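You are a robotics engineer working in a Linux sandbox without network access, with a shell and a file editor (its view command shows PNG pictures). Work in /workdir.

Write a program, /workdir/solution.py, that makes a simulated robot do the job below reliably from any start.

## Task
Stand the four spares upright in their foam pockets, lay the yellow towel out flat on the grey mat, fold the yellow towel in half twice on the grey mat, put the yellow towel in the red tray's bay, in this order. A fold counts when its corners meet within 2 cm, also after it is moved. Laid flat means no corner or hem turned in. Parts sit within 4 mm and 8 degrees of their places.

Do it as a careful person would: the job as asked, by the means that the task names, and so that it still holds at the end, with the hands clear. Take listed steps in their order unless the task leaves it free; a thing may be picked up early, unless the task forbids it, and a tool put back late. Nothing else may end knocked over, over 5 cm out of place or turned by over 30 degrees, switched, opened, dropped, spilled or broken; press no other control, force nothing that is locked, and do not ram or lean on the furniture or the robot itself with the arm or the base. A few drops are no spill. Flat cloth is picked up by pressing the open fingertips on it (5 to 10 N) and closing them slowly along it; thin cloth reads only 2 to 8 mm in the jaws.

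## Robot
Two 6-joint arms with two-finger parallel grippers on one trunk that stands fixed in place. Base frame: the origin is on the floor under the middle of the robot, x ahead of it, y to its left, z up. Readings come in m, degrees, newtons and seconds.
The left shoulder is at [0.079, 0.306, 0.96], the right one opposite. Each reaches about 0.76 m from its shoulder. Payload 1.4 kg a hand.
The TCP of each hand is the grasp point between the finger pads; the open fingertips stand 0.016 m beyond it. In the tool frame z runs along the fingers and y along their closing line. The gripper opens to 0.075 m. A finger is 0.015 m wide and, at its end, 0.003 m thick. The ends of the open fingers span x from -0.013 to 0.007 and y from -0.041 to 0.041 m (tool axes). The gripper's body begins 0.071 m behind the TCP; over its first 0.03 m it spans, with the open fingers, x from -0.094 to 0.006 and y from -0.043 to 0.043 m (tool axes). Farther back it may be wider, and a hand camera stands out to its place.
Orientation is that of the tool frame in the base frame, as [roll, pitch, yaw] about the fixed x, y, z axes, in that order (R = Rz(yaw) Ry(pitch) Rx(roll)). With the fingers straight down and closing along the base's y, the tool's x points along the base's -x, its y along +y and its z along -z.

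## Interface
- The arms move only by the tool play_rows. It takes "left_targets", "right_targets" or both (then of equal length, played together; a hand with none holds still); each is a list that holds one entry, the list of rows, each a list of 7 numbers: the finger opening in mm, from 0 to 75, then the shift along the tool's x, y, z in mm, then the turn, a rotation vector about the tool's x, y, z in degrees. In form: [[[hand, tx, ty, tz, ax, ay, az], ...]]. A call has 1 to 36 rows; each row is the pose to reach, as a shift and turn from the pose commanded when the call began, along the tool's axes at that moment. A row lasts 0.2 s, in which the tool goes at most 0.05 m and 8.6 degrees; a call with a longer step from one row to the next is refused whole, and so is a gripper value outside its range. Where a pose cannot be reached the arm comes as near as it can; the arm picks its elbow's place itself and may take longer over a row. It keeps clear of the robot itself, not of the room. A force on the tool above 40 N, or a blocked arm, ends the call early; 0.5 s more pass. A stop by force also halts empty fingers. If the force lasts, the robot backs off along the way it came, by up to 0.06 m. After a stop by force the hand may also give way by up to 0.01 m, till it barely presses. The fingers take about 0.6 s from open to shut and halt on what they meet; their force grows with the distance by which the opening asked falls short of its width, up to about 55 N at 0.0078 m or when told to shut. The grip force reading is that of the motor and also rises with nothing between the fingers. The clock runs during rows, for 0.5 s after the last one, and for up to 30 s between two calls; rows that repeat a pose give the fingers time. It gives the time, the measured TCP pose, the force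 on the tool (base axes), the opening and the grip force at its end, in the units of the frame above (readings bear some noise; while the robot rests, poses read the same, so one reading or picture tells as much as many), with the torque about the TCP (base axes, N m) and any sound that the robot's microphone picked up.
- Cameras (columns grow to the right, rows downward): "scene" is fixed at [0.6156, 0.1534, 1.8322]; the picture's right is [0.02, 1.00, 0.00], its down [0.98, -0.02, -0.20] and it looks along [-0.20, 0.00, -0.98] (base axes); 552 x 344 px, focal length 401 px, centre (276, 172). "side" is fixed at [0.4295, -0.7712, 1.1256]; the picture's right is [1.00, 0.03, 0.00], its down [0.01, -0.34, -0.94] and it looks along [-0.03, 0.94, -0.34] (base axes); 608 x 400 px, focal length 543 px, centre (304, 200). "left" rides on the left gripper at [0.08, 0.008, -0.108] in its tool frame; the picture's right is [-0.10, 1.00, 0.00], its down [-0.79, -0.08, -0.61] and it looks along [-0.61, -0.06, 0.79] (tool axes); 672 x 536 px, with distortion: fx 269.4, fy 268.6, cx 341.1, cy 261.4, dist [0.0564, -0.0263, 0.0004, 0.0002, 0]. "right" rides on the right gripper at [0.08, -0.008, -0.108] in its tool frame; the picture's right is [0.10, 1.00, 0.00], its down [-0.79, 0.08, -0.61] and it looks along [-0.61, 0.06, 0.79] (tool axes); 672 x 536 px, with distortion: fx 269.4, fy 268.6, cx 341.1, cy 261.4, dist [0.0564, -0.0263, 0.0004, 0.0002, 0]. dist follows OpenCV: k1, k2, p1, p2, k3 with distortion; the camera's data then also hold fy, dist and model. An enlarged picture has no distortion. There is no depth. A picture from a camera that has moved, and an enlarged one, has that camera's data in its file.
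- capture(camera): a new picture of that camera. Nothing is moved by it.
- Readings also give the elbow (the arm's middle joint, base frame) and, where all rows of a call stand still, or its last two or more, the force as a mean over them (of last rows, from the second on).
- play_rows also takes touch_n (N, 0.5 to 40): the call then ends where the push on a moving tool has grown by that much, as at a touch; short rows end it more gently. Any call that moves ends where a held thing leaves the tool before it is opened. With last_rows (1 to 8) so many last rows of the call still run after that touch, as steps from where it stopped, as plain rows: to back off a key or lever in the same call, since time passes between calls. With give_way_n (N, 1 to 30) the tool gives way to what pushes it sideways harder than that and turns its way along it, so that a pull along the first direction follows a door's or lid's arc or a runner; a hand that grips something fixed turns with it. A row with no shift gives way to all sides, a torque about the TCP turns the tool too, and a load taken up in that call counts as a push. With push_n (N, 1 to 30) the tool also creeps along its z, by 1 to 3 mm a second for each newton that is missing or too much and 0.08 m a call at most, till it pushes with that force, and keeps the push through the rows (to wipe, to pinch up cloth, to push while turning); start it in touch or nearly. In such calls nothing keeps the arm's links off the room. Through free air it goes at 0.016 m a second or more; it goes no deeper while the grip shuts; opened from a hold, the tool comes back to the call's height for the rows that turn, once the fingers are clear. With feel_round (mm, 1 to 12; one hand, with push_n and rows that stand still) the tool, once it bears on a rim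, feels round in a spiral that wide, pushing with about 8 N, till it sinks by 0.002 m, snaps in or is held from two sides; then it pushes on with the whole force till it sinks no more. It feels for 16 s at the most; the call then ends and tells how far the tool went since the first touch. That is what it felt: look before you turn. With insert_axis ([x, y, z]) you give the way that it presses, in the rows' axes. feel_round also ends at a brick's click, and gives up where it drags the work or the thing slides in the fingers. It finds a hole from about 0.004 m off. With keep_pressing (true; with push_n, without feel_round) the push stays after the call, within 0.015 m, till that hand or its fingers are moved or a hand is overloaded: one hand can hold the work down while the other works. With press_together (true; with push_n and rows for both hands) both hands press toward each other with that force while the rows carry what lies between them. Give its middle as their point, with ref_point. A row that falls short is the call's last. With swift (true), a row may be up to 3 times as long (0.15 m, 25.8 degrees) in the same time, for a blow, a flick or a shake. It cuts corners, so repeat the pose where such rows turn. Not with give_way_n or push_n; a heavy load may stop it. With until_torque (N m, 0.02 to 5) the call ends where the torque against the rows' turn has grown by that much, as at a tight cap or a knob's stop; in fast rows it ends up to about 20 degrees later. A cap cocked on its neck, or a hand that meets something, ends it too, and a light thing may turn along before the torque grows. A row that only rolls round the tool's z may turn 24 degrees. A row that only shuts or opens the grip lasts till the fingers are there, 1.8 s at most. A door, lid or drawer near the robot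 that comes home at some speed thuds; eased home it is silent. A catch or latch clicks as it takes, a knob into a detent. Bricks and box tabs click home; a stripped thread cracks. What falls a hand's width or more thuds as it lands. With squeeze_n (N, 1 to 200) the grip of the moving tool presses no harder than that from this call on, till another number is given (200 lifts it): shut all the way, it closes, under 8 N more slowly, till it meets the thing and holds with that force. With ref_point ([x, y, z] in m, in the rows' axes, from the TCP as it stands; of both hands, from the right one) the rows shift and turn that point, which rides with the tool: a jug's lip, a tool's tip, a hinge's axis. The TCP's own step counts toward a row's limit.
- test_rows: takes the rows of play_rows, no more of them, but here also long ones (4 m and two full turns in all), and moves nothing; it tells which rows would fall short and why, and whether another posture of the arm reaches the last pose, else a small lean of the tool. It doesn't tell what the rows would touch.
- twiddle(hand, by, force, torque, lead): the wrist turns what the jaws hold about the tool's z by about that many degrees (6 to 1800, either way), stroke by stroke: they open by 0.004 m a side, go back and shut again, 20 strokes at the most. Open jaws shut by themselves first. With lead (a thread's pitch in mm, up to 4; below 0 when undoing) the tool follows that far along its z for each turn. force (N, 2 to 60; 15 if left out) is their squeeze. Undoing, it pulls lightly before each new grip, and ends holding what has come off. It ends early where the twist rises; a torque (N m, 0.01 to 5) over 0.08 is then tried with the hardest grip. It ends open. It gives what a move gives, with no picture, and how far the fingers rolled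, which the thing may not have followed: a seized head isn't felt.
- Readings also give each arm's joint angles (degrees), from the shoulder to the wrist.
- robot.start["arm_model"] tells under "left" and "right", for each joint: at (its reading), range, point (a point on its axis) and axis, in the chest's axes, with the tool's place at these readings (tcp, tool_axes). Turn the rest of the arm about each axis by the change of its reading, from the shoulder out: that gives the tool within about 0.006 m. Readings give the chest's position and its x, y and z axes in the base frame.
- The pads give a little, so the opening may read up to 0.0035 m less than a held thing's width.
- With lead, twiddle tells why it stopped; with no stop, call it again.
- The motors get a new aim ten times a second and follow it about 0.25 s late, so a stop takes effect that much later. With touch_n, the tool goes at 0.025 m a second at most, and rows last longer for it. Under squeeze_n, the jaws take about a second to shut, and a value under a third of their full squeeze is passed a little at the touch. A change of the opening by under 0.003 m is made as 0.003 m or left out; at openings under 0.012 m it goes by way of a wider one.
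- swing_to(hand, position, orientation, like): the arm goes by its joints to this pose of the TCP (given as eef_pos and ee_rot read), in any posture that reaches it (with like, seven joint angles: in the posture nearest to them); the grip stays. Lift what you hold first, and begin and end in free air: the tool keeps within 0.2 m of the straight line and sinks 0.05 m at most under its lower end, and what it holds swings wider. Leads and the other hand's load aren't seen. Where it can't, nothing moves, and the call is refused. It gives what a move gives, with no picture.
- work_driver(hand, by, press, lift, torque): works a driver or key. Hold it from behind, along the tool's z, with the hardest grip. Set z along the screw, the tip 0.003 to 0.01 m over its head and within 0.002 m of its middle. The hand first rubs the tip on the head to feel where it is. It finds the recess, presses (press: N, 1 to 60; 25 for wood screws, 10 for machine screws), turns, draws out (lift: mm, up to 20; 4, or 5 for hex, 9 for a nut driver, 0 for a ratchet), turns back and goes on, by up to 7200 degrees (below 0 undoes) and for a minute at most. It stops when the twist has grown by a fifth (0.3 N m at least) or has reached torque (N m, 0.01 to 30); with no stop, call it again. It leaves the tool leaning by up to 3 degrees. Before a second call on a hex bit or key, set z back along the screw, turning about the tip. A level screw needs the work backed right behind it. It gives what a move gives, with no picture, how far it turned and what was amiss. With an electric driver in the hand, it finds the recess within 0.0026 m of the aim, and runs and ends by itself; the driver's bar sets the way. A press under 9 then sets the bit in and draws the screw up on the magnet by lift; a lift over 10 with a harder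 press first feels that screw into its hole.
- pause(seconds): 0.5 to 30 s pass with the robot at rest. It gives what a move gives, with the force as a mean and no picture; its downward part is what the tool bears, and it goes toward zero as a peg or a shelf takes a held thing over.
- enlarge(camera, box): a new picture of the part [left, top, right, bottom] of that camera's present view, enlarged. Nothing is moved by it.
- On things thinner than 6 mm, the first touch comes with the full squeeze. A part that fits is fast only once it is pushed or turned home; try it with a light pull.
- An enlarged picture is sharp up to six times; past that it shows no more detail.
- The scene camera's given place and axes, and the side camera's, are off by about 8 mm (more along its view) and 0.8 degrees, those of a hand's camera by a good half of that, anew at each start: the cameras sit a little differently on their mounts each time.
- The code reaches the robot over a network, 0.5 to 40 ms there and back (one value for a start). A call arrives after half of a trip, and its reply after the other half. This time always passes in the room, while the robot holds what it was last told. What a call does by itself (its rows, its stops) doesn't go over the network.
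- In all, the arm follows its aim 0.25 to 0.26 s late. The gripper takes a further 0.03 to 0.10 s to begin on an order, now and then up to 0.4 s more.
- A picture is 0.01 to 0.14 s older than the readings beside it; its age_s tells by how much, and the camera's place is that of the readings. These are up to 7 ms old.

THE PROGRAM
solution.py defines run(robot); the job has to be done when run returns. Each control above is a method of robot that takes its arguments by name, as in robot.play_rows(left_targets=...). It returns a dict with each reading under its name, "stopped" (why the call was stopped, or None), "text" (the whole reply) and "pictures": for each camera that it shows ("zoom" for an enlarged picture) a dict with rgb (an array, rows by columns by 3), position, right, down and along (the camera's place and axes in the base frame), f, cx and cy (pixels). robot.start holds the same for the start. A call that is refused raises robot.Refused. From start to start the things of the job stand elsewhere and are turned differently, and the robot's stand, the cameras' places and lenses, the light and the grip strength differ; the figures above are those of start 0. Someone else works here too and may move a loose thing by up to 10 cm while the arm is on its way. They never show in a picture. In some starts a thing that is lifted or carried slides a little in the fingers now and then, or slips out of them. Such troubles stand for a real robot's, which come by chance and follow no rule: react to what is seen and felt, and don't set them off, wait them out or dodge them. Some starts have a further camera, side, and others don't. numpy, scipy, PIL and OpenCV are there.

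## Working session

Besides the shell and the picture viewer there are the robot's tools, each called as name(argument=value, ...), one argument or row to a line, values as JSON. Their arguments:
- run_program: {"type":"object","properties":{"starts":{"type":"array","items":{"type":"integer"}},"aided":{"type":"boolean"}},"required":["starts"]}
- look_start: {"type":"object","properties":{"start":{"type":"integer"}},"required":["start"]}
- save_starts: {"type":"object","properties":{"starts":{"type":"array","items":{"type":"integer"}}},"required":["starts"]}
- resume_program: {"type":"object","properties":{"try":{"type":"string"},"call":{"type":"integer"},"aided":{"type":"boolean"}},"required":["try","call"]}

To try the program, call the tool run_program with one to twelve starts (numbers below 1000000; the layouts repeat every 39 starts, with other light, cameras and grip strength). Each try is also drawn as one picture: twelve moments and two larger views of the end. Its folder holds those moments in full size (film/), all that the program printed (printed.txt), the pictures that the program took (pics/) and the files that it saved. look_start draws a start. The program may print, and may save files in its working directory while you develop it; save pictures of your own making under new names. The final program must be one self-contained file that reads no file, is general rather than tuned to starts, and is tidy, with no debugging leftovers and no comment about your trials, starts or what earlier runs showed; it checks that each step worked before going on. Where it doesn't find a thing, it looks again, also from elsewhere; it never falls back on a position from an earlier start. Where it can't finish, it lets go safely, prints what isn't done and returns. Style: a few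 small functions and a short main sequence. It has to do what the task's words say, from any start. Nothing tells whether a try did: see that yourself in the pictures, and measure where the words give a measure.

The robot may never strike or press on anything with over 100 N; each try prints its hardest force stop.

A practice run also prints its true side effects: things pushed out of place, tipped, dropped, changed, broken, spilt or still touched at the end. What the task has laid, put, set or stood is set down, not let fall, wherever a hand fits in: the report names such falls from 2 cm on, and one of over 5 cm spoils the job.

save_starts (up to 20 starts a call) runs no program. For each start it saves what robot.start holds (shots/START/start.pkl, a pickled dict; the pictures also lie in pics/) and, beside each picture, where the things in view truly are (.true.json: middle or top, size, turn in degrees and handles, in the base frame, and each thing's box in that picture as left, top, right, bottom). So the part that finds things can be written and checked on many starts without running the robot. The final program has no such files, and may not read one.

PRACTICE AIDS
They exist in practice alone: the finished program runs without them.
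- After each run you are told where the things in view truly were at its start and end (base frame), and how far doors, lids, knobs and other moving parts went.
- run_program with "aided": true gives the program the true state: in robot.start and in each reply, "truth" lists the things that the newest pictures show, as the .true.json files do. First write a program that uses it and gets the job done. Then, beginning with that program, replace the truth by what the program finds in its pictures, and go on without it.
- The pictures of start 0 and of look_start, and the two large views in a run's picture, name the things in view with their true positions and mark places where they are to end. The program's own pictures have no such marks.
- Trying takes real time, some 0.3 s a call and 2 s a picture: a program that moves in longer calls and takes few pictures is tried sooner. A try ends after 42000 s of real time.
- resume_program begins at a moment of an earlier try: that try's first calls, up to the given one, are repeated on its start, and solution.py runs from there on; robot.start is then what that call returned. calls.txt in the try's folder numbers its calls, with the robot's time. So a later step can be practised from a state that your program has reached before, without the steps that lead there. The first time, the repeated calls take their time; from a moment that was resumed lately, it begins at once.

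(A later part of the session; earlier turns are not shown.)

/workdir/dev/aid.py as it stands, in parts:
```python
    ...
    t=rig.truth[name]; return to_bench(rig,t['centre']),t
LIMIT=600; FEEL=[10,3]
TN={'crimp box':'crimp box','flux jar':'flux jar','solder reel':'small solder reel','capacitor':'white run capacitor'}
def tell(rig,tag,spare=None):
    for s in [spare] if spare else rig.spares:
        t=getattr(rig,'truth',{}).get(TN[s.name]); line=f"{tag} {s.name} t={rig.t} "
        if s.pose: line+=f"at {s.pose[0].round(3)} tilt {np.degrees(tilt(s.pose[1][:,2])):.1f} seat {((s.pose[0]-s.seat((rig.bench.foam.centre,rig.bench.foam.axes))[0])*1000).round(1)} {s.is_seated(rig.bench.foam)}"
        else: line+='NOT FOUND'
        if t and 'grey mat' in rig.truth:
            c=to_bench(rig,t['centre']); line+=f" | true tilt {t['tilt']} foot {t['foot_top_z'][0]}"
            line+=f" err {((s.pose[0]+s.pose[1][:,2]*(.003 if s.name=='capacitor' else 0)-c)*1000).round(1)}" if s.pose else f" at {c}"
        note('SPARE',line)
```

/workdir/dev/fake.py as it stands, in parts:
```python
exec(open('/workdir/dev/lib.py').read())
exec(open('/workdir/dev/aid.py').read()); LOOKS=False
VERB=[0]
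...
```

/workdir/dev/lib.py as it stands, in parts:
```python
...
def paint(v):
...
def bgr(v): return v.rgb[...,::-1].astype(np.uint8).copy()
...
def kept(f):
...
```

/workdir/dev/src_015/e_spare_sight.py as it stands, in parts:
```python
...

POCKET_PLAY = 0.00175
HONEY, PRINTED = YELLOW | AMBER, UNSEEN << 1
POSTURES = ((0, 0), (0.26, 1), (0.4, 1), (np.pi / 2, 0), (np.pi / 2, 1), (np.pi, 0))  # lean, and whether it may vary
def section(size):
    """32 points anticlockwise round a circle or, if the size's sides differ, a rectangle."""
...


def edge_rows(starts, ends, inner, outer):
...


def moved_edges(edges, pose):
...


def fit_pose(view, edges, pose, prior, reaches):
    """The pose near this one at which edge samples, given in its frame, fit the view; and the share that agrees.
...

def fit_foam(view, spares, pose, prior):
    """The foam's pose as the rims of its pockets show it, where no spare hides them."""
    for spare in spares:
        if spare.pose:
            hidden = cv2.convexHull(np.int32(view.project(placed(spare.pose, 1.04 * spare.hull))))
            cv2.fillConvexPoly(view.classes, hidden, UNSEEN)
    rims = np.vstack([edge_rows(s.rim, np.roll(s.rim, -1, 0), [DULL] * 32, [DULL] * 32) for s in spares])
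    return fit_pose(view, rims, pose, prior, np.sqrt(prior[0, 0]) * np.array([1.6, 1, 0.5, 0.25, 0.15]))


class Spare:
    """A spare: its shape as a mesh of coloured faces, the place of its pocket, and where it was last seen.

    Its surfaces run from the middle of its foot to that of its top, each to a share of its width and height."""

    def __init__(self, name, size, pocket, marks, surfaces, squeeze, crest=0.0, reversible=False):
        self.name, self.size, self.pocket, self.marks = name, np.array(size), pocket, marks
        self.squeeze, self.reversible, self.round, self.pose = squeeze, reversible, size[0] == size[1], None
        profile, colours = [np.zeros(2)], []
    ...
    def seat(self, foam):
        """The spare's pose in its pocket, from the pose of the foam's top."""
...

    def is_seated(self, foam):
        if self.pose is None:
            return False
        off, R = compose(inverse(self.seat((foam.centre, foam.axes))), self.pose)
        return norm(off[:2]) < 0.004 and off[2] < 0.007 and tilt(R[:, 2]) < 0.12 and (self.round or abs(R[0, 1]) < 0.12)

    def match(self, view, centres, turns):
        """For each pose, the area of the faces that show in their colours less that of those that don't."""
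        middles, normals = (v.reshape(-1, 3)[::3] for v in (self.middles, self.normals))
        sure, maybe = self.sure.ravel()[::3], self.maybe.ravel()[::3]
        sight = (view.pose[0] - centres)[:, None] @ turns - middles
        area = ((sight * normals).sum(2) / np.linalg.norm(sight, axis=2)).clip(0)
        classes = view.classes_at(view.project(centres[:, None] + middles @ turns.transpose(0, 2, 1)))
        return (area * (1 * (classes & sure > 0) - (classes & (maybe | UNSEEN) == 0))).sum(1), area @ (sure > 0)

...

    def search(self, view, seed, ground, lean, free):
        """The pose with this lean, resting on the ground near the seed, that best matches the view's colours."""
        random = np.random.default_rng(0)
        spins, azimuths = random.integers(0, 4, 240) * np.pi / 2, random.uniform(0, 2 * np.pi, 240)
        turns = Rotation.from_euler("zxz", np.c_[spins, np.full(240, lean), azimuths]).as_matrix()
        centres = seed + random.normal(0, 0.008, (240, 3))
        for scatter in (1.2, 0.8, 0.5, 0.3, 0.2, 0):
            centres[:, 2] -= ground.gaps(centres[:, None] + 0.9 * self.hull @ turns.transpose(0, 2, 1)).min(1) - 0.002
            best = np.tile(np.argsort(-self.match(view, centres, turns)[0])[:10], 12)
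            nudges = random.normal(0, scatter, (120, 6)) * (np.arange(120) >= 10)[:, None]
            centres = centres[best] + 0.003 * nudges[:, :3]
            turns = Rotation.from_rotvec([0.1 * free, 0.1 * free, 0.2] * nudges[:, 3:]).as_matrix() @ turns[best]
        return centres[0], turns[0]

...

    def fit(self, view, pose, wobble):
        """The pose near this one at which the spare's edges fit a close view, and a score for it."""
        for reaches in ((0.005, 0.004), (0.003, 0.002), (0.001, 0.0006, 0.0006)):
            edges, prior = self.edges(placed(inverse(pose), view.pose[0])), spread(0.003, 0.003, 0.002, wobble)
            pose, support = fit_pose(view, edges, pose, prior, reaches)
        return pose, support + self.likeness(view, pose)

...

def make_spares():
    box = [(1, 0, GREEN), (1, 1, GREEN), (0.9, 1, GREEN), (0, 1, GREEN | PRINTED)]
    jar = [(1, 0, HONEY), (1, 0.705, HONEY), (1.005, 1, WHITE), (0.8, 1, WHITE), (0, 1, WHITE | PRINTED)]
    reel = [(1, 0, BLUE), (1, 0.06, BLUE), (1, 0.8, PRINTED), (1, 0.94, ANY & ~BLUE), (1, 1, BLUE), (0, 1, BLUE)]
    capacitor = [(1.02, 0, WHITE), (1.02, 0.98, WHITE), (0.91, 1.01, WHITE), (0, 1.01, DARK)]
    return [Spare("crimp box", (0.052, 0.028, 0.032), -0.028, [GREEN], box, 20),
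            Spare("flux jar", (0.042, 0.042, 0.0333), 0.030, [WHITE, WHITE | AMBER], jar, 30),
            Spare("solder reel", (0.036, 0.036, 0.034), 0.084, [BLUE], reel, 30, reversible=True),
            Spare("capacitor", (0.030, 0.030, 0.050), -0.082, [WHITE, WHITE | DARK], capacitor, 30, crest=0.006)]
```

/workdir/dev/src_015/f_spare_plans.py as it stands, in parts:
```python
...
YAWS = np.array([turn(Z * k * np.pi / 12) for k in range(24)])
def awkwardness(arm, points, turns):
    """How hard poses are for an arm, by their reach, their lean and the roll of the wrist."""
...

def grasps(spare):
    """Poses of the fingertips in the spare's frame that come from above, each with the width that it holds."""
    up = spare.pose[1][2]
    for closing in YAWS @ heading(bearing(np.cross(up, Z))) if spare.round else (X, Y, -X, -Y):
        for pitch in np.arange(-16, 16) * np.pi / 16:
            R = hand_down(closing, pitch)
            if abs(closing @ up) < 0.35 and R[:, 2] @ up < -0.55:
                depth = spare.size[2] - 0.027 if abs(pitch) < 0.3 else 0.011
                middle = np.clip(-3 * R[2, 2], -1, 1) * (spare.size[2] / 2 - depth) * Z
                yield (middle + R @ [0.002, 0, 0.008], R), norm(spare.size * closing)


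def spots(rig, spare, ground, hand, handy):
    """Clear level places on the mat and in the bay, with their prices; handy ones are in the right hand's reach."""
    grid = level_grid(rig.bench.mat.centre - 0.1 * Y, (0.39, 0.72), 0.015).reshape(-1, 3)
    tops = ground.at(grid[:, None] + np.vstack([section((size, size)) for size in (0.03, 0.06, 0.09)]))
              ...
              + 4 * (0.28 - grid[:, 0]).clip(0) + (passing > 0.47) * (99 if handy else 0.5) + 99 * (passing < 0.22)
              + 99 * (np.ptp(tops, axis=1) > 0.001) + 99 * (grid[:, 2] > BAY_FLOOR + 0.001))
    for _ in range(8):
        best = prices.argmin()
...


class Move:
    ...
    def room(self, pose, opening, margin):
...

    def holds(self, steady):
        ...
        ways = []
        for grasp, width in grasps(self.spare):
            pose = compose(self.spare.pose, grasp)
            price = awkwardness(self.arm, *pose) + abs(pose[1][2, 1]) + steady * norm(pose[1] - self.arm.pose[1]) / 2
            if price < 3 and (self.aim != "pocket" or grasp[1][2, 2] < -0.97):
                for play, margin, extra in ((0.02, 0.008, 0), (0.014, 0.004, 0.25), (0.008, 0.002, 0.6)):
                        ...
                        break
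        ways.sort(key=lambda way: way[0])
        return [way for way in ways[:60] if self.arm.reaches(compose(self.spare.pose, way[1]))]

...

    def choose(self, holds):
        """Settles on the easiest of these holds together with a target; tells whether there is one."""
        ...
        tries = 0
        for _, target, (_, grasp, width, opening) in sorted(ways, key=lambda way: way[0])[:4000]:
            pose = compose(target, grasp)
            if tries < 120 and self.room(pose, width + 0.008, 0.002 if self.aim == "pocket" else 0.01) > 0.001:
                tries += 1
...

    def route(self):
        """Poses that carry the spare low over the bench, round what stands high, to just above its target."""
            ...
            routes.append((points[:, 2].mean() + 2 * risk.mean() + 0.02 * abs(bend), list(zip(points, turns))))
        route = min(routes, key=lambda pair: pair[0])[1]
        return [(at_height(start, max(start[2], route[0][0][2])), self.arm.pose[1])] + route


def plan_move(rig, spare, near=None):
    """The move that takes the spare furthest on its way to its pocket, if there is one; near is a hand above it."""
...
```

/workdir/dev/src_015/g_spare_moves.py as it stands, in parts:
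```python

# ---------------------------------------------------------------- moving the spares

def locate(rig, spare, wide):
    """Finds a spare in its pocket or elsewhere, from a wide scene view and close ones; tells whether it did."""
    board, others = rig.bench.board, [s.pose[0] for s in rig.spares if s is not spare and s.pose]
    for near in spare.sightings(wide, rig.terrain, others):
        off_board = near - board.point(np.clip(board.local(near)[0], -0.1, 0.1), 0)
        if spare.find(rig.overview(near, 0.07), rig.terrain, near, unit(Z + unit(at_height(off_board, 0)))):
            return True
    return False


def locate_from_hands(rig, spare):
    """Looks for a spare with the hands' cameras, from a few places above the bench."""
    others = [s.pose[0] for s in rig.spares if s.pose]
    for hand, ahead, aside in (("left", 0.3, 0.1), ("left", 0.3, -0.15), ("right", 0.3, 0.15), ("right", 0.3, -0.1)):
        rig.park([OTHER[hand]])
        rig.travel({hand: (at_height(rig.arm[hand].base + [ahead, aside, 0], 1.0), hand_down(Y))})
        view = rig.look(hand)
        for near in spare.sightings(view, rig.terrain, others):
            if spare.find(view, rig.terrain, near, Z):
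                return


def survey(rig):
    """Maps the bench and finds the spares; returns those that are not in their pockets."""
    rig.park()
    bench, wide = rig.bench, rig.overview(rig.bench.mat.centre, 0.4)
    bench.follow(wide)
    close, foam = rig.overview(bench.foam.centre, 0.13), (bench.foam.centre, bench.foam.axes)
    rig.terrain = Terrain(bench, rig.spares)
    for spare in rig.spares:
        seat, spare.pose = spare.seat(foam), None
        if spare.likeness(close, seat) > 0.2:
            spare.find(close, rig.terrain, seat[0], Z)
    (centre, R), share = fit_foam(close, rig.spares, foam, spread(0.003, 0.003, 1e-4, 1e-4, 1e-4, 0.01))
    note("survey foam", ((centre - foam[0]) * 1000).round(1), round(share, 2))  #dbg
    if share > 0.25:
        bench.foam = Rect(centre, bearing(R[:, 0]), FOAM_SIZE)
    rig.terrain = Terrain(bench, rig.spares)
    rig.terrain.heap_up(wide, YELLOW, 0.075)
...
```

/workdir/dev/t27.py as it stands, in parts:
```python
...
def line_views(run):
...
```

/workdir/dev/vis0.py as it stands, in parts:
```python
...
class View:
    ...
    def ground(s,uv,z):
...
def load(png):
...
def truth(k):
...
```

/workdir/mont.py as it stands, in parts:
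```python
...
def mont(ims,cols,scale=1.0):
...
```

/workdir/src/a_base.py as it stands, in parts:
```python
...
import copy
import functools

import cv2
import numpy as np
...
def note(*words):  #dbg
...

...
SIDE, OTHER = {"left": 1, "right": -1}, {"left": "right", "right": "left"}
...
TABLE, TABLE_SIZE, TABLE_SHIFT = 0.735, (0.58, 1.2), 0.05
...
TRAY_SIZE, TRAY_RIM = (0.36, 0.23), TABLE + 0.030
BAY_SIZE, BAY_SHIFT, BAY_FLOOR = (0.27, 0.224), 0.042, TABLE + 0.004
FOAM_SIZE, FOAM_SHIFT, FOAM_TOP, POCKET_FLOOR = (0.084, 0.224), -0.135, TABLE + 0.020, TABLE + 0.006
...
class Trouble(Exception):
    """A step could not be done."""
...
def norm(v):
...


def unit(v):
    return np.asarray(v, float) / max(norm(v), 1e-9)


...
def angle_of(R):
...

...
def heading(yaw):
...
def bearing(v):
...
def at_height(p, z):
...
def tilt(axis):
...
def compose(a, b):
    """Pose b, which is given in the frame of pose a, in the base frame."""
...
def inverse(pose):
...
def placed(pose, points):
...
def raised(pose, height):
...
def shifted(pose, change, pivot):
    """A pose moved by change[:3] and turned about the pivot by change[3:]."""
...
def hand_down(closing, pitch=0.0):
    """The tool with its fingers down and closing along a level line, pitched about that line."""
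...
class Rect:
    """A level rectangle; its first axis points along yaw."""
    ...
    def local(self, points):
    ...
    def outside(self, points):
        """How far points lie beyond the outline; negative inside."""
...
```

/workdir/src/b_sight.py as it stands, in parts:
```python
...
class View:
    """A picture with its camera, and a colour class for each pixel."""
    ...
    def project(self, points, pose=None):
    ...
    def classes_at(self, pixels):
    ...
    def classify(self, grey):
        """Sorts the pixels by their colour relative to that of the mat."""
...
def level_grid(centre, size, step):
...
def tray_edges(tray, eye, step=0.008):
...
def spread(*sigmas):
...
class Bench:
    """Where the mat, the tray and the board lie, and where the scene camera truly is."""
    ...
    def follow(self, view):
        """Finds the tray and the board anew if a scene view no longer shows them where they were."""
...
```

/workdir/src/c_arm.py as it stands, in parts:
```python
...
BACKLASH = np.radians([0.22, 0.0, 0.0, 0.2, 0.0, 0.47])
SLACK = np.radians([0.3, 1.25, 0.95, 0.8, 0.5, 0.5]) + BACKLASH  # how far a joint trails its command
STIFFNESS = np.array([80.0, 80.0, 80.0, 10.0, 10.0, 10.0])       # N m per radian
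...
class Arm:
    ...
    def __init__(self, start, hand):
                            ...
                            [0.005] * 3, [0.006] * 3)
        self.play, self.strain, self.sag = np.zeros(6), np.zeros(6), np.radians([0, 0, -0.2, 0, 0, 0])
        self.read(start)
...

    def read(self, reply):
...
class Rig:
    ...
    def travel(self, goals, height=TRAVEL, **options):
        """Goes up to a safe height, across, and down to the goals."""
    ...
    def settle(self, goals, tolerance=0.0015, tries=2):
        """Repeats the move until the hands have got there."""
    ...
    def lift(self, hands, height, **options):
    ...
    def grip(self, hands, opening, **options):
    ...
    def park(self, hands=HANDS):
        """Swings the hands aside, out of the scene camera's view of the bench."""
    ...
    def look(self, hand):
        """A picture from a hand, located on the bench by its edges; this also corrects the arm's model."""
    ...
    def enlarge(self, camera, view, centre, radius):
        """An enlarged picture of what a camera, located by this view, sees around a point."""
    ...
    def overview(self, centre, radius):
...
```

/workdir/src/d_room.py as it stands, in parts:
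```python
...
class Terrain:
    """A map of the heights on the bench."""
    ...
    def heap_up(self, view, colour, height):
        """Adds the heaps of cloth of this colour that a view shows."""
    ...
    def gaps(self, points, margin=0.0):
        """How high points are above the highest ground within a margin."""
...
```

View /workdir/start0/pics/000_side.png

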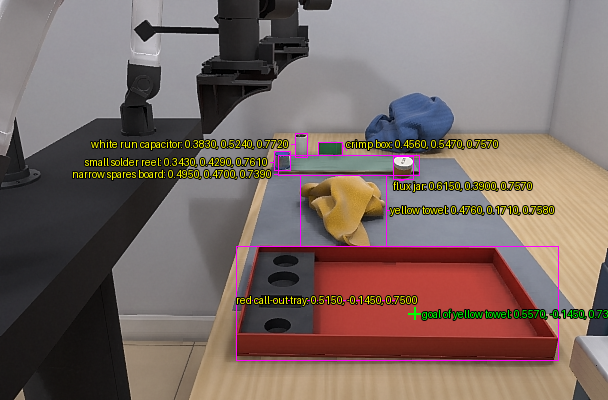

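```bash
cd /workdir; python3 - <<'EOF'
def sub(f,a,b,n=1):
    s=open(f).read(); assert s.count(a)>=1,(f,a); open(f,'w').write(s.replace(a,b) if n==0 else s.replace(a,b,n))
def cut(f,a,b,new):
    s=open(f).read(); i=s.index(a); j=s.index(b,i) if b else len(s); open(f,'w').write(s[:i]+new+s[j:])
f='src/d_room.py'
open(f,'a').write('''
    def hides(self, points):
        return self.gaps(points, 0.006) < -0.004
''')
f='src/e_spare_sight.py'
sub(f,'POCKET_PLAY = 0.00175','POCKET_PLAY = 0.00186')
cut(f,'def fit_foam','class Spare','''def fit_foam(view, bench, spares, prior):
    """The foam's pose as its pockets and the tray round it show it, and the share of their edges that is seen."""
    for spare in spares:
        if spare.pose:
            hidden = cv2.convexHull(np.int32(view.project(placed(spare.pose, 1.04 * spare.hull))))
            cv2.fillConvexPoly(view.classes, hidden, UNSEEN)
    pose = bench.foam.pose
    edges = np.vstack([edge_rows(s.rim, np.roll(s.rim, -1, 0), [DULL] * 32, [DULL] * 32) for s in spares]
                      + [moved_edges(tray_edges(bench.tray, view.pose[0], 0.004), inverse(pose))])
    edges = edges[view.classes_at(view.project(placed(pose, edges[:, :3]))) != UNSEEN]
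    if len(edges) < 20:
        raise Trouble("the foam is not in view")
    return fit_pose(view, edges, pose, prior, (0.006, 0.004, 0.002, 0.001, 0.0005))


''')
sub(f,"self.seat((foam.centre, foam.axes))","self.seat(foam)")
cut(f,'    def match(self','    def search','''    def match(self, view, centres, turns, ground=None):
        """For each pose, the area of the faces that show in their colours less that of those that don't."""
        middles, normals = (v.reshape(-1, 3)[::3] for v in (self.middles, self.normals))
        sure, maybe = self.sure.ravel()[::3], self.maybe.ravel()[::3]
        sight = (view.pose[0] - centres)[:, None] @ turns - middles
        points = centres[:, None] + middles @ turns.transpose(0, 2, 1)
        area = ((sight * normals).sum(2) / np.linalg.norm(sight, axis=2)).clip(0)
        if ground:
            area[ground.hides(points)] = 0
        classes = view.classes_at(view.project(points))
        return (area * (1 * (classes & sure > 0) - (classes & (maybe | UNSEEN) == 0))).sum(1), area @ (sure > 0)

    def likeness(self, view, ground, pose):
        gain, area = self.match(view, pose[0][None], pose[1][None], ground)
        return gain[0] / max(area[0], 1e-6)

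''')
cut(f,'    def fit(self','def make_spares','''    def fit(self, view, ground, pose, wobble):
        """A score for the pose near this one at which the spare's edges fit a close view, and that pose."""
        for reaches in ((0.005, 0.004), (0.003, 0.002), (0.001, 0.0006, 0.0006)):
            edges = self.edges(placed(inverse(pose), view.pose[0]))
            edges = edges[~ground.hides(placed(pose, edges[:, :3]))]
            if len(edges) < 8:
                return 0.0, pose
            pose, support = fit_pose(view, edges, pose, spread(0.003, 0.003, 0.002, wobble), reaches)
        return support + self.likeness(view, ground, pose), pose

    def seek(self, view, ground, near, top):
        """The best fit of the spare near a point, where its top is expected in that direction."""
        fits = [(FAIR_FIT, None)]
        for lean, free in POSTURES:
            centre, found = self.search(view, near, ground, lean, free)
            for R in [found] + [found * [1, -1, -1]] * (lean == np.pi / 2):
                if R[:, 2] @ top > 0 or not self.reversible:
                    score, pose = self.fit(view, ground, (centre, R), [0.015 + 0.1 * free] * 2 + [0.1])
                    change = norm(pose[1][:, 2] - top)
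                    fits.append((score - 0.05 * free - 0.02 * change - min(0.1, 0.3 * change), pose))
        note("   find", self.name, near, [(round(np.degrees(tilt(f[1][1][:, 2]))), round(float(f[0]), 2)) for f in fits[1:]])  #dbg
        return max(fits, key=first)

    def find_again(self, view, ground):
        self.pose = self.seek(view, ground, self.pose[0], self.pose[1][:, 2])[1]
        return self.pose is not None

    def sightings(self, view, ground, others):
        """Places on the table, away from the others, where a wide view may show the spare; the likeliest first."""
        grid, found = level_grid(ground.table.centre + 0.03 * Z, ground.table.size - 0.04, 0.003), []
        masks = [(view.classes_at(view.project(grid)) & mark > 0).astype(np.float32) for mark in self.marks]
        peaks = np.max([cv2.GaussianBlur(m, (0, 0), 3.5) - 2 * cv2.GaussianBlur(m, (0, 0), 12) for m in masks], 0)
        for _ in range(6):
            for point in others:
                peaks[np.linalg.norm((grid - point)[..., :2], axis=2) < 0.028] = -1
            others = [grid.reshape(-1, 3)[peaks.argmax()]]
            poses = [self.search(view, others[0], ground, lean, 0) for lean in (0, np.pi / 2)]
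            found.append(max(((self.likeness(view, ground, pose), pose[0]) for pose in poses), key=first))
        return [centre for likeness, centre in sorted(found, key=first, reverse=True)
                if likeness > 0.3 and ground.table.outside(centre) < -0.015]


''')
sub(f,'POCKET_PLAY = 0.00186\n','POCKET_PLAY = 0.00186\nFAIR_FIT, GOOD_FIT = 0.85, 1.3  # of at most 2\n')
sub('src/a_base.py','''def unit(v):''','''def first(items):
    return items[0]


def unit(v):''')
f='src/f_spare_plans.py'
cut(f,'def grasps','def spots','''def grasps(spare):
    """Poses of the fingertips in the spare's frame that come from above, with their prices and widths."""
    up = spare.pose[1][2]
    for closing in YAWS @ heading(bearing(np.cross(up, Z))) if spare.round else (X, Y, -X, -Y):
        for pitch in np.arange(-16, 16) * np.pi / 16:
            R = hand_down(closing, pitch)
            if abs(closing @ up) < 0.35 and R[:, 2] @ up < -0.55:
                depths = [(0, spare.size[2] - 0.027 if abs(pitch) < 0.3 else 0.011)]
                for price, depth in depths + [(0.5, 0.004)] * int(spare.pose[0][2] > POCKET_FLOOR and up[2] > 0.5):
                    middle = np.clip(-3 * R[2, 2], -1, 1) * (spare.size[2] / 2 - depth) * Z
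                    yield price, (middle + R @ [0.002, 0, 0.008], R), norm(spare.size * closing)


''')
sub(f,'''int(spare.pose[0][2] > POCKET_FLOOR and up[2] > 0.5)''','''int(up[2] > 0.5)''')
sub(f,'''+ 99 * (np.ptp(tops, axis=1) > 0.001) + 99 * (grid[:, 2] > BAY_FLOOR + 0.001))''','''+ 99 * (np.ptp(tops, axis=1) > 0.001) + 99 * (grid[:, 2] > BAY_FLOOR + 0.001)
              + (grid[:, 2] > TABLE + 0.001) * (0.3 if spare.pose[1][2, 2] > 0.8 else 0.8))''')
sub(f,'''        for grasp, width in grasps(self.spare):
            pose = compose(self.spare.pose, grasp)
            price = awkwardness(self.arm, *pose) + abs(pose[1][2, 1]) + steady * norm(pose[1] - self.arm.pose[1]) / 2
''','''        for price, grasp, width in grasps(self.spare):
            pose = compose(self.spare.pose, grasp)
            price += awkwardness(self.arm, *pose) + abs(pose[1][2, 1]) + steady * norm(pose[1] - self.arm.pose[1]) / 2
''')
sub(f,"ways.sort(key=lambda way: way[0])","ways.sort(key=first)")
sub(f,"for way in ways[:60] if","for way in ways[:80] if")
sub(f,"def choose(self, holds):","def choose(self, holds, least_room=0.001):")
sub(f,"sorted(ways, key=lambda way: way[0])[:4000]","sorted(ways, key=first)[:4000]")
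sub(f,'''0.002 if self.aim == "pocket" else 0.01) > 0.001:''','''0.002 if self.aim == "pocket" else 0.01) > least_room:''')
sub(f,"min(routes, key=lambda pair: pair[0])","min(routes, key=first)")
sub(f,'''    def route(self):''','''    def has_target(self):
        """Settles on a target that suits the way in which the spare is held; tells whether there is one."""
        return any(self.choose([(0, self.grasp, self.width, self.opening)], room) for room in (0.001, -0.004))

    def route(self):''')
f='src/g_spare_moves.py'
open(f,'w').write('''

# ---------------------------------------------------------------- moving the spares

def locate(rig, spare, wide):
    """The pose of a spare outside its pocket, from a wide scene view and close ones, or None."""
    board, best = rig.bench.board, (0, None)
    for near in spare.sightings(wide, rig.terrain, [s.pose[0] for s in rig.spares if s.pose]):
        off_board = near - board.point(np.clip(board.local(near)[0], -0.1, 0.1), 0)
        top = unit(Z + unit(at_height(off_board, 0)))
        best = max(best, spare.seek(rig.overview(near, 0.07), rig.terrain, near, top), key=first)
        if best[0] > GOOD_FIT:
            break
    return best[1]


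def locate_from_hands(rig, spare):
    """The pose of a spare as the hands' cameras see it from a few places above the bench, or None."""
    for hand, ahead, aside in (("left", 0.3, 0.1), ("left", 0.3, -0.15), ("right", 0.3, 0.15), ("right", 0.3, -0.1)):
        rig.park([OTHER[hand]])
        rig.travel({hand: (at_height(rig.arm[hand].base + [ahead, aside, 0], 1.0), hand_down(Y))})
        view = rig.look(hand)
        places = spare.sightings(view, rig.terrain, [s.pose[0] for s in rig.spares if s.pose])
        pose = max((spare.seek(view, rig.terrain, near, Z) for near in places), key=first, default=(0, None))[1]
        if pose:
            return pose
    return None


def survey(rig):
    """Maps the bench and finds the spares; returns those that are not in their pockets."""
    rig.park()
    bench, wide = rig.bench, rig.overview(rig.bench.mat.centre, 0.5)
    bench.follow(wide)
    close, rig.terrain = rig.overview(bench.foam.centre, 0.13), Terrain(bench, rig.spares)
    for spare in rig.spares:
        spare.pose = spare.seat(bench.foam.pose)
        if spare.likeness(close, rig.terrain, spare.pose) < 0.2 or not spare.find_again(close, rig.terrain):
            spare.pose = None
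    (centre, R), share = fit_foam(close, bench, rig.spares, spread(0.003, 0.003, 1e-4, 1e-4, 1e-4, 0.01))
    note("survey foam", ((centre - bench.foam.centre) * 1000).round(1), round(share, 2))  #dbg
    bench.tray = Rect(at_height(centre - FOAM_SHIFT * R[:, 0], TRAY_RIM), bearing(R[:, 0]), TRAY_SIZE)
    rig.terrain = Terrain(bench, rig.spares)
    rig.terrain.heap_up(wide, YELLOW, 0.075)
    rig.terrain.heap_up(wide, NAVY, 0.14)
    for spare in rig.spares:
        spare.pose = spare.pose or locate(rig, spare, wide)
    for spare in rig.spares:
        spare.pose = spare.pose or locate_from_hands(rig, spare)
    tell(rig, "survey")  #dbg
    return [spare for spare in rig.spares if not spare.is_seated(bench.foam.pose)]


def close_look(rig, hand, centre, radius=0.055):
    return rig.enlarge(hand, rig.look(hand), centre, radius)


def way_up(pose, height):
    """The pose of a hand that is drawn back by this much, upward between the planes of its fingers."""
    closing = pose[1][:, 1]
    return pose[0] + height * unit(Z - closing[2] * closing), pose[1]


def approach(rig, spare):
    """Brings a hand above the spare and looks at it until the plan holds; returns the move."""
    move = plan_move(rig, spare)
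    for _ in range(4):
        hand, aimed = move.hand, compose(spare.pose, move.grasp)
        rig.park([OTHER[hand]])
        rig.arm[hand].opening = move.opening
        rig.travel({hand: way_up(aimed, 0.05)})
        if not spare.find_again(close_look(rig, hand, spare.pose[0]), rig.terrain):
            break
        tell(rig, "approach", spare)  #dbg
        move = plan_move(rig, spare, near=hand)
        goal = compose(spare.pose, move.grasp)
        if move.hand == hand and norm(goal[0] - aimed[0]) < 0.015 and norm(goal[1] - aimed[1]) < 0.6:
            return move
    raise Trouble(f"the {spare.name} is not where it was seen")


def holds_spare(arm):
    return arm.opening == 0 and arm.width > 0.02


def look_at_hold(move, radius=0.055):
    """Measures how the spare sits in the fingers, where it may have slid or swung; returns the view."""
    arm, spare = move.arm, move.spare
    if not holds_spare(arm):
        raise Trouble(f"the {spare.name} is not in the fingers")
    view = close_look(move.rig, move.hand, compose(arm.pose, inverse(move.grasp))[0], radius)
    expected, pad = compose(arm.pose, inverse(move.grasp)), placed(arm.pose, -0.008 * Z)
    best = FAIR_FIT, expected
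    for swing, slide in itertools.product((0, 0.3, -0.3, 0.7, -0.7), (0, 0.007, -0.007)):
        guess = shifted(expected, np.r_[-slide * Z, swing * arm.pose[1][:, 1]], pad)
        best = max(best, spare.fit(view, move.rig.terrain, guess, [0.06] * 3), key=first)
        if best[0] > 1.5:
            break
    spare.pose = best[1]
    move.grasp, move.width = compose(inverse(spare.pose), arm.pose), arm.width
    note("   hold", round(best[0], 2), (arm.pose[1].T @ (spare.pose[0] - expected[0]) * 1000).round(1), np.degrees(arm.pose[1].T @ angle_of(spare.pose[1] @ expected[1].T)).round(1), arm.width); tell(move.rig, "hold", spare)  #dbg
    return view


def pick_up(move):
    rig, hand, goal = move.rig, move.hand, compose(move.spare.pose, move.grasp)
    rig.move({hand: [way_up(goal, 0.025), goal]}, step=0.015, opening=move.opening)
    rig.settle({hand: goal}, 0.004, 1)
    if norm(move.arm.pose[0] - goal[0]) > 0.008:
        raise Trouble(f"the fingers did not get round the {move.spare.name}")
    rig.grip([hand], 0.0, squeeze_n=move.spare.squeeze)
    move.grasp = compose(inverse(move.spare.pose), move.arm.pose)
    move.grasp[0][:] -= move.grasp[1][:, 1] * (move.grasp[1][:, 1] @ move.grasp[0])
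    rig.lift([hand], 0.022, step=0.012)
    look_at_hold(move)


def release(move, play):
    move.rig.grip([move.hand], min(0.075, move.arm.width + play))
    move.rig.lift([move.hand], 0.05, step=0.02)


def set_down(move):
    """Sets the spare down on a clear place, and looks how it has come to rest."""
    rig, hand, spare = move.rig, move.hand, move.spare
    if not move.has_target():
        raise Trouble(f"there is no place for the {spare.name} as it is held")
    rig.move({hand: move.route()}, step=0.042)
    look_at_hold(move)
    goal = compose(move.target, move.grasp)
    rig.move({hand: [raised(goal, 0.008), raised(goal, -0.002)]}, step=0.008)
    rig.settle({hand: raised(goal, -0.002)}, 0.004, 1)
    spare.pose = compose(move.arm.pose, inverse(move.grasp))
    release(move, 0.014)
    spare.find_again(close_look(rig, hand, spare.pose[0]), rig.terrain)
    tell(rig, "released", spare)  #dbg


def way_in(move, foam, toe):
    """Poses of the hand that lean the spare over a point of its foot's edge, the toe, dip that into the pocket,
    slide it against the pocket's wall, stand the spare up about it and push it home."""
    spare, poses = move.spare, []
    centre, R = compose(spare.seat(foam), (0 * Z, move.rig.bench.foam.axes.T @ move.target[1]))
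    pivot, axis = centre + R @ (toe - spare.size[2] / 2 * Z), R @ np.cross(Z, unit(toe / spare.size ** 2))
    B, D, O, L = P["back"], P["dip"], P["over"], P["lean"]
    for ahead, up, lean in ((-B, 0.007, L), (-B, -D, L), (O, -D, L), (O, -D - 0.001, 0.7 * L), (O, -D - 0.002, 0.4 * L),
                            (0.7 * O, -D - 0.003, 0.15 * L), (0.4 * O, -D - 0.005, 0), (0, -0.018, 0)):
        shift = (FOAM_TOP - POCKET_FLOOR + up) * Z + ahead * R @ (2 * toe / spare.size)
        poses.append(compose(shifted((centre, R), np.r_[shift, lean * axis], pivot), move.grasp))
    return poses


def toes(move):
    """The points of the foot's edge with which the hand can lead the spare into its pocket, the best first."""
    found = []
    for toe in section(move.spare.size)[4::8] if not move.spare.round else section(move.spare.size)[::4]:
        dipped = way_in(move, move.rig.bench.foam.pose, toe)[1]
        if move.room(dipped, move.width, 0.002) > -0.002 and move.arm.reaches(dipped, 0.035):
            found.append((P["order"](), toe))
    return [toe for _, toe in sorted(found, key=first)]


def see_foam(move):
    """The foam's pose, from a view that also shows how the spare is held."""
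    view = look_at_hold(move, 0.075)
    foam, share = fit_foam(view, move.rig.bench, move.rig.spares, spread(0.003, 0.003, 0.001, 0.003, 0.003, 0.008))
    note("   line", round(share, 2), "foam", ((foam[0] - move.rig.bench.foam.centre) * 1000).round(1))  #dbg
    if share < 0.15:
        raise Trouble("the foam is not where it was seen")
    return foam


def insert(move):
    """Leads the spare into its pocket and lets go once it is seen to stand there; tells whether it does."""
    rig, hand, spare = move.rig, move.hand, move.spare
    for attempt in range(TRIALS):
        new_trial()  #dbg
        choices = toes(move) if move.has_target() else []
        if not choices:
            break
        toe = choices[attempt % len(choices)]
        rig.move({hand: move.route() + way_in(move, rig.bench.foam.pose, toe)[:1]}, step=0.042)
        way = way_in(move, see_foam(move), toe)
        before = move.grasp  #dbg
        rig.move({hand: way}, step=0.003)
        foam = see_foam(move)
        trial_report(move, foam, toe, way, before, len(choices))  #dbg
        if spare.is_seated(foam) and attempt >= MIN_TRIALS - 1:
            release(move, 0.009)
            return True
        rig.lift([hand], 0.028, step=0.01)
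    return False


def seat_spare(rig, spare):
    """Moves the spare, from one hand to the other and upright as needed, until it stands in its pocket."""
    for _ in range(6):
        if not spare.pose:
            break
        move = approach(rig, spare)
        try:
            pick_up(move)
            if move.aim == "pocket":
                if insert(move):
                    return
                move.aim = "stand"
            set_down(move)
        except Trouble:
            abandon(move)
            raise
    raise Trouble(f"the {spare.name} did not get to its pocket")


def abandon(move):
    """Sets a spare that is still held down on what lies under it, and takes the hand away."""
    if holds_spare(move.arm):
        points = placed(compose(move.arm.pose, inverse(move.grasp)), move.spare.hull)
        move.rig.lift([move.hand], -move.ground.gaps(points).min(), step=0.008)
    release(move, max(0.01, move.width - move.arm.width))


def stand_spares(rig):
    """Stands every spare in its pocket; tells whether they all are."""
    failures = dict.fromkeys(rig.spares, 0)
    for _ in range(12):
        loose = survey(rig)
        if not loose:
            return True
        if rig.t > LIMIT: return False  #dbg
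        for spare in sorted(loose, key=lambda s: (s.pose is None, failures[s])):
            try:
                seat_spare(rig, spare)
            except Trouble as trouble:
                print("Trying again:", trouble)
                note("TROUBLE", rig.t, trouble)  #dbg
                failures[spare] += 1
                break
            if rig.t > LIMIT: break  #dbg
    return not survey(rig)
''')
sub('src/a_base.py','import functools\n','import functools\nimport itertools\n')
f='dev/aid.py'
sub(f,"LIMIT=600; FEEL=[10,3]","LIMIT=600; TRIALS=4; MIN_TRIALS=1; RNG=np.random.default_rng(); P=dict(back=.004,dip=.004,over=.006,lean=.19,order=RNG.random)")
sub(f,"s.seat((rig.bench.foam.centre,rig.bench.foam.axes))[0])*1000).round(1)} {s.is_seated(rig.bench.foam)}","s.seat(rig.bench.foam.pose)[0])*1000).round(1)} {s.is_seated(rig.bench.foam.pose)}")
open(f,'a').write('''def new_trial():
    if MIN_TRIALS>1: P.update(back=RNG.choice([.003,.005]),dip=RNG.choice([.003,.005]),over=RNG.choice([.004,.009]),lean=RNG.choice([.14,.22]))
def trial_report(move,foam,toe,way,before,n):
    s,a=move.spare,move.arm; off,R=compose(inverse(s.seat(foam)),s.pose); w=move.target[1]@unit(toe); t=getattr(move.rig,'truth',{}).get(TN[s.name],{})
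    note('TRIAL',s.name.split()[-1],'ok' if s.is_seated(foam) else 'BAD',f"true {t.get('foot_top_z',[0])[0]} {t.get('tilt')} back {P['back']} dip {P['dip']} over {P['over']} lean {P['lean']} sq {s.squeeze} dirtool {np.degrees(bearing(a.pose[1].T@w)):.0f} dirout {np.degrees((bearing(w)-bearing(a.pose[0]-a.base)+np.pi)%(2*np.pi)-np.pi):.0f} n {n} dz {1000*(a.pose[0]-way[-1][0])[2]:.1f} off {(off*1000).round(1)} tilt {np.degrees(tilt(R[:,2])):.1f} yaw {np.degrees(np.arcsin(R[0,1])):.1f} slip {np.degrees(norm(angle_of(before[1].T@move.grasp[1])[:2])):.1f}")
''')
EOF
python3 - <<'EOF'
import glob,re,numpy as np
R=[]
for f in glob.glob('/workdir/runs/01[35]_start*/log.txt'):
    last={}
    for l in open(f):
        m=re.match(r'   t=\S+ (\w+) p=\[(.*?)\] e=\[(.*?)\].* dq=\[(.*?)\]',l)
        if m:
            h=m[1]; p,e,dq=(np.array(m[i].split(),float) for i in (2,3,4)); b=np.array([.06,.3 if h=='left' else -.3])
            if h in last and np.abs(dq).max()<1.5: R.append([np.linalg.norm(p[:2]-b),p[2],p[2]-last[h][2],np.linalg.norm((p-last[h])[:2]),e[2],dq[1],dq[2]])
            last[h]=p
R=np.array(R)
for name,sel in (('down',(R[:,2]<-.015)&(R[:,3]<.01)&(R[:,1]>.75)),('up',(R[:,2]>.015)&(R[:,3]<.01))):
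    for lo in (.2,.28,.34,.4,.46,.52):
        s=R[sel&(R[:,0]>lo)&(R[:,0]<lo+.07)]
        if len(s)>3: print(name,lo,len(s),np.median(s[:,4:],0).round(2),s[:,4].std().round(1))
EOF
```

```text
down 0.2 29 [-2.4  0.4  0.2] 1.3
down 0.28 98 [-1.4  0.2  0.2] 1.8
down 0.34 60 [-0.9  0.   0.2] 2.1
down 0.4 68 [-0.8   0.05  0.1 ] 1.6
down 0.46 41 [-1.1  0.1  0.1] 2.3
down 0.52 19 [-1.4  0.1  0.1] 2.7
up 0.2 19 [ 0.1  0.  -0.1] 2.7
up 0.28 76 [-0.85  0.2  -0.15] 1.5
up 0.34 53 [-2.1  0.4 -0.1] 1.6
up 0.4 59 [-3.1  0.4  0. ] 2.3
up 0.46 13 [-3.1  0.3 -0.2] 2.3
up 0.52 5 [-6.2  0.7  0.1] 2.5
```

```bash
cd /workdir; sed -i 's/np.radians(\[0, 0, -0.2, 0, 0, 0\])/np.radians([0, -0.22, -0.25, 0, 0, 0])/; s/np.radians(\[0.3, 1.25, 0.95/np.radians([0.3, 1.32, 0.95/' src/c_arm.py
cat > dev/t30.py <<'EOF'
exec(open('/workdir/dev/t27.py').read().split("if __name__")[0])
TN={'crimp box':'crimp box','flux jar':'flux jar','solder reel':'small solder reel','capacitor':'white run capacitor'}
import collections
D=collections.defaultdict(list)
for f,share in line_views('015'):
    k,B,v=kept(f)
    for s in S: s.pose=k['spares'][s.name]
    foam,sh=fit_foam(v,B,S,spread(0.003, 0.003, 0.001, 0.003, 0.003, 0.008)); D[f.split('/')[1]].append([share,sh,*((foam[0]-B.foam.centre)*1000),*np.degrees(angle_of(foam[1]@B.foam.axes.T))])
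for d,r in D.items():
    r=np.array(r); print(d,len(r),'old',r[:,0].min(),'new',r[:,1].min().round(2),np.median(r[:,1]).round(2),'mean',r[:,2:].mean(0).round(1),'sd',r[:,2:].std(0).round(1))
for d in sorted(glob.glob('runs/015_start*')):
    k,B,v=kept(d+'/v007_zoom.pkl'); T=truth(int(d.split('start')[1])); M=np.array(T['grey mat']['top']); ground=Terrain(B,S); out=d[5:]; others=[]
    for s in S:
        if TN[s.name] not in T: continue
        c=B.mat.centre+(np.array(T[TN[s.name]]['centre'])-M)@B.mat.axes.T
        out+=f' {s.name[:4]} {[round(1000*norm(p-c)) for p in s.sightings(v,ground,others)]}'; others.append(c)
    print(out)
EOF
python3 dev/t30.py; python3 dev/t21.py 9 12 21 5 2>&1 | cut -c1-170
```

```text
015_start0 19 old 0.01 new 0.53 0.69 mean [ 0.5  0.5  0.1 -0.  -0.  -0.4] sd [0.6 0.5 0.3 0.  0.  0.3]
015_start1 12 old 0.06 new 0.56 0.68 mean [ 0.4  1.6  0.6 -0.  -0.1 -0.4] sd [0.8 1.9 0.6 0.  0.1 0.2]
015_start12 17 old 0.19 new 0.35 0.57 mean [ 1.5  0.1  0.5 -0.  -0.  -0.2] sd [1.5 0.6 0.5 0.  0.1 0.2]
015_start13 16 old 0.03 new 0.41 0.65 mean [ 0.6  0.  -0.2 -0.  -0.1 -0. ] sd [1.  0.7 0.8 0.  0.  0.2]
015_start14 16 old 0.01 new 0.35 0.52 mean [ 0.3  1.1  0.9 -0.  -0.  -0. ] sd [0.8 0.9 0.7 0.  0.1 0.2]
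015_start19 16 old 0.01 new 0.16 0.61 mean [ 1.7  0.6  0.7 -0.   0.  -0.1] sd [2.2 1.2 0.9 0.1 0.1 0.3]
015_start2 8 old 0.08 new 0.5 0.63 mean [ 1.6 -0.1  1.1 -0.  -0.  -0.2] sd [0.7 0.4 0.7 0.  0.  0.1]
015_start21 12 old 0.04 new 0.58 0.61 mean [ 0.   0.4  0.4 -0.  -0.1  0.2] sd [0.5 0.8 0.3 0.  0.1 0.2]
015_start22 12 old 0.32 new 0.55 0.67 mean [ 2.   0.4  1.7 -0.1 -0.   0.1] sd [0.5 0.5 0.4 0.  0.1 0.2]
015_start3 27 old 0.03 new 0.36 0.62 mean [ 0.3  0.7  0.9 -0.  -0.  -0.1] sd [0.6 0.9 0.7 0.  0.1 0.2]
015_start5 15 old 0.01 new 0.49 0.62 mean [ 3.7  0.2 -0.1 -0.  -0.  -0.1] sd [1.  0.8 0.4 0.  0.1 0.3]
015_start9 28 old 0.02 new 0.51 0.66 mean [ 2.1  0.2  0.5 -0.1 -0.   0.4] sd [1.9 0.7 0.7 0.1 0.  0.2]
015_start0 crim [3, 2] flux [7, 271] sold [1, 415] capa [23]
015_start1 crim [1, 1] flux [7, 319, 313] sold [2] capa [290]
015_start12 crim [4, 3] flux [1, 444, 100, 88] sold [7] capa [86, 79, 4]
015_start13 crim [3, 3] flux [2, 194] sold [0] capa [2]
015_start14 crim [2, 15, 3] flux [3] sold [2, 3, 236, 230, 269] capa [4, 4, 235, 239, 239]
015_start19 crim [2, 2] flux [8, 186, 231] sold [6, 258, 330] capa [4, 593]
015_start2 crim [2, 2] flux [5, 150] sold [2] capa [4, 173]
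015_start21 crim [6, 5] flux [2, 195, 191] sold [26] capa [2, 16]
015_start22 crim [2, 3] flux [6] sold [303] capa [5]
015_start3 crim [2, 1] flux [1, 86, 276] sold [1, 254] capa [6, 230, 230]
015_start5 crim [2, 2] flux [2, 100, 110] sold [2] capa [7, 406]
015_start9 crim [4, 2] flux [2, 163, 217] sold [4, 256, 391, 242, 196, 290] capa [189, 184, 14]
== 9 [0.39  0.135]
crimp [0.49 0.37] T0 left stand price 0.00 tries 1 pick tilt 0 place tilt 0 open 0.020 [0.375 0.035 0.751] 0.5s up 0.031 miss 0.000
      right pocket price 0.03 tries 1 pick tilt 0 place tilt 0 open 0.020 [ 0.23  -0.223  0.757] 0.1s up 0.031 miss 0.000
flux  [0.34 0.46] T0 left stand price 0.00 tries 1 pick tilt 0 place tilt 0 open 0.020 [0.375  0.035  0.7517] 1.5s up 0.035 miss 0.000
      right pocket price 0.03 tries 1 pick tilt 0 place tilt 0 open 0.020 [ 0.23   -0.165   0.7577] 0.2s up 0.041 miss 0.000
solde [0.25 0.47] T0 left stand price 0.03 tries 1 pick tilt 0 place tilt 0 open 0.020 [0.285 0.02  0.752] 1.6s up 0.090 miss 0.000
      right pocket price 0.00 tries 1 pick tilt 0 place tilt 0 open 0.020 [ 0.23  -0.111  0.758] 0.3s up 0.048 miss 0.000
capac [0.37 0.39] T0 left stand price 0.00 tries 1 pick tilt 0 place tilt 0 open 0.020 [0.375 0.035 0.76 ] 1.5s up 0.031 miss 0.000
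      right pocket price 0.03 tries 1 pick tilt 0 place tilt 0 open 0.020 [ 0.23  -0.277  0.766] 0.3s up 0.040 miss 0.000
== 12 [0.39  0.135]
crimp [0.34 0.49] T18 left stand price 0.18 tries 1 pick tilt 7 place tilt 11 open 0.020 [ 0.27  -0.025  0.751] 0.3s up 0.079 miss 0.000
      right pocket price 0.29 tries 1 pick tilt 0 place tilt 0 open 0.020 [ 0.23  -0.223  0.757] 0.1s up 0.041 miss 0.000
flux  [0.22 0.48] T0 left stand price 0.10 tries 1 pick tilt 0 place tilt 0 open 0.020 [ 0.27   -0.025   0.7517] 1.3s up 0.082 miss 0.000
      right pocket price 0.00 tries 1 pick tilt 0 place tilt 0 open 0.020 [ 0.23   -0.165   0.7577] 0.3s up 0.042 miss 0.000
solde [0.33 0.34] T22 left stand price 0.49 tries 1 pick tilt 22 place tilt 0 open 0.020 [ 0.27  -0.025  0.752] 0.7s up 0.079 miss 0.000
      right pocket price 0.00 tries 1 pick tilt 0 place tilt 0 open 0.020 [ 0.23  -0.111  0.758] 0.2s up 0.048 miss 0.000
capac [0.29 0.42] T0 left stand price 0.00 tries 1 pick tilt 0 place tilt 0 open 0.020 [ 0.27  -0.025  0.76 ] 1.5s up 0.079 miss 0.000
      right pocket price 0.00 tries 1 pick tilt 0 place tilt 0 open 0.020 [ 0.23  -0.277  0.766] 0.2s up 0.041 miss 0.000
== 21 [0.49  0.185]
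crimp [0.57 0.43] T0 left stand price 0.39 tries 1 pick tilt 11 place tilt 11 open 0.020 [0.325 0.085 0.751] 0.5s up 0.058 miss 0.000
      right pocket price 0.08 tries 1 pick tilt 0 place tilt 0 open 0.020 [ 0.33  -0.173  0.757] 0.1s up 0.041 miss 0.000
flux  [0.41 0.4 ] T0 left stand price 0.00 tries 1 pick tilt 0 place tilt 0 open 0.020 [0.295  0.1    0.7517] 1.6s up 0.031 miss 0.000
      right pocket price 0.05 tries 1 pick tilt 0 place tilt 0 open 0.020 [ 0.33   -0.115   0.7577] 0.2s up 0.041 miss 0.000
solde [0.32 0.45] T0 left stand price 0.00 tries 1 pick tilt 0 place tilt 0 open 0.020 [0.295 0.1   0.752] 1.5s up 0.031 miss 0.000
      right pocket price 0.05 tries 1 pick tilt 0 place tilt 0 open 0.020 [ 0.33  -0.061  0.758] 0.2s up 0.048 miss 0.000
capac [0.52 0.57] T90 left lay price 1.13 tries 1 pick tilt 11 place tilt 11 open 0.014 [0.295  0.1    0.7498] 0.4s up 0.043 miss 0.000
      left stand price 1.38 tries 10 pick tilt 45 place tilt 45 open 0.008 [0.325 0.13  0.76 ] 0.3s up 0.030 miss 0.000
      right pocket price 0.19 tries 1 pick tilt 11 place tilt 11 open 0.020 [ 0.33  -0.227  0.766] 0.3s up 0.048 miss 0.000
== 5 [0.44  0.185]
crimp [0.48 0.4 ] T0 left stand price 0.00 tries 1 pick tilt 0 place tilt 0 open 0.020 [0.29  0.085 0.751] 0.6s up 0.056 miss 0.000
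      right pocket price 0.00 tries 1 pick tilt 0 place tilt 0 open 0.020 [ 0.28  -0.173  0.757] 0.1s up 0.041 miss 0.000
flux  [0.33 0.44] T0 left stand price 0.00 tries 1 pick tilt 0 place tilt 0 open 0.020 [0.29   0.085  0.7517] 1.6s up 0.046 miss 0.000
      right pocket price 0.00 tries 1 pick tilt 0 place tilt 0 open 0.020 [ 0.28   -0.115   0.7577] 0.2s up 0.031 miss 0.000
solde [0.29 0.51] T0 left stand price 0.00 tries 1 pick tilt 0 place tilt 0 open 0.020 [0.29  0.085 0.752] 1.5s up 0.068 miss 0.000
      right pocket price 0.00 tries 1 pick tilt 0 place tilt 0 open 0.020 [ 0.28  -0.061  0.758] 0.2s up 0.048 miss 0.000
capac [0.26 0.37] T90 left stand price 1.29 tries 11 pick tilt 45 place tilt 45 open 0.014 [0.26  0.115 0.76 ] 0.3s up 0.078 miss 0.000
      right pocket price 0.03 tries 1 pick tilt 0 place tilt 0 open 0.020 [ 0.28  -0.227  0.766] 0.3s up 0.048 miss 0.000
```

```bash
cd /workdir; cat > dev/t31.py <<'EOF'
exec(open('/workdir/dev/lib.py').read())
ims=[]
for f in ('015_start1/v007_zoom','015_start22/v007_zoom','015_start12/v007_zoom'):
    k,B,v=kept(f'runs/{f}.pkl'); ims+=[gain(bgr(v)),paint(v)]; print(v.rgb.shape)
cv2.imwrite('v/a.png',mont(ims,2))
TN={'crimp box':'crimp box','flux jar':'flux jar','solder reel':'small solder reel','capacitor':'white run capacitor'}
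S=make_spares()
for k in range(26):
    pic=pickle.load(open(f'shots/{k}/start.pkl','rb'))['pictures']['scene']; T=truth(k); M=np.array(T['grey mat']['top'])
    try: B=Bench(pic)
    except Exception as e: print(k,e); continue
    v=View(pic,B.eye).classify(B.grey); ground=Terrain(B,S); out=f'{k}'; others=[]
    for s in S:
        if TN[s.name] not in T: continue
        c=B.mat.centre+(np.array(T[TN[s.name]]['centre'])-M)@B.mat.axes.T
        out+=f' {s.name[:4]} {[round(1000*norm(p-c)) for p in s.sightings(v,ground,others)]}'; others.append(c)
    print(out)
EOF
python3 dev/t31.py
```

```text
(344, 552, 3)
(344, 552, 3)
(344, 552, 3)
0 crim [4, 4] flux [7] sold [16] capa []
1 crim [1, 2] flux [4, 319, 313] sold [17] capa [289, 289]
2 crim [3, 3] flux [4, 561, 149, 49] sold [2] capa [531, 5]
3 crim [1, 1] flux [1, 86, 83] sold [1] capa [5]
4 crim [] flux [500, 65] sold [6] capa [515, 6]
5 crim [4, 4] flux [2, 94, 95] sold [20] capa [10, 226]
6 crim [1, 1, 1] flux [285] sold [2] capa [4]
7 crim [3, 3, 14] flux [245, 1, 164, 167, 105] sold [24] capa [8, 3, 675]
8 crim [] flux [198, 198, 200, 196] sold [28, 263, 226] capa [9, 9]
9 crim [5, 4] flux [2, 422, 476] sold [2, 301, 299] capa [340, 456]
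10 crim [3, 2] flux [4, 210] sold [6] capa []
11 crim [2, 3] flux [10, 78, 217] sold [29] capa [171, 212, 6]
12 crim [3, 3] flux [1, 240, 95, 269] sold [17] capa [164, 549, 211]
13 crim [13, 3, 3] flux [192, 531] sold [2] capa [3, 395]
14 crim [14, 13, 16] flux [3, 252, 112] sold [346, 20, 323, 415, 414, 220] capa [237, 13, 13]
15 crim [5, 10, 5] flux [6, 87, 344] sold [19, 265] capa [3]
16 crim [3, 2] flux [10] sold [25, 204, 239] capa [7]
17 crim [1, 2] flux [6, 212] sold [2] capa [136, 484, 5, 112]
18 crim [6, 6] flux [1, 319] sold [2] capa [5]
19 crim [21] flux [378] sold [12, 273] capa []
20 crim [2, 3] flux [198] sold [1, 338] capa [6, 528]
21 crim [9, 9] flux [2, 196, 191, 294] sold [23] capa [10, 18, 217]
22 crim [3, 2] flux [5] sold [417] capa [401, 6]
23 crim [2, 3] flux [166, 442, 442, 108, 259] sold [2] capa [618, 299, 297, 5]
24 crim [4, 5, 1] flux [6, 408, 126, 145, 219] sold [3, 398] capa [608, 483, 315, 310, 14]
25 crim [3, 2] flux [4, 454, 454] sold [16, 265] capa [548, 549, 5]
```

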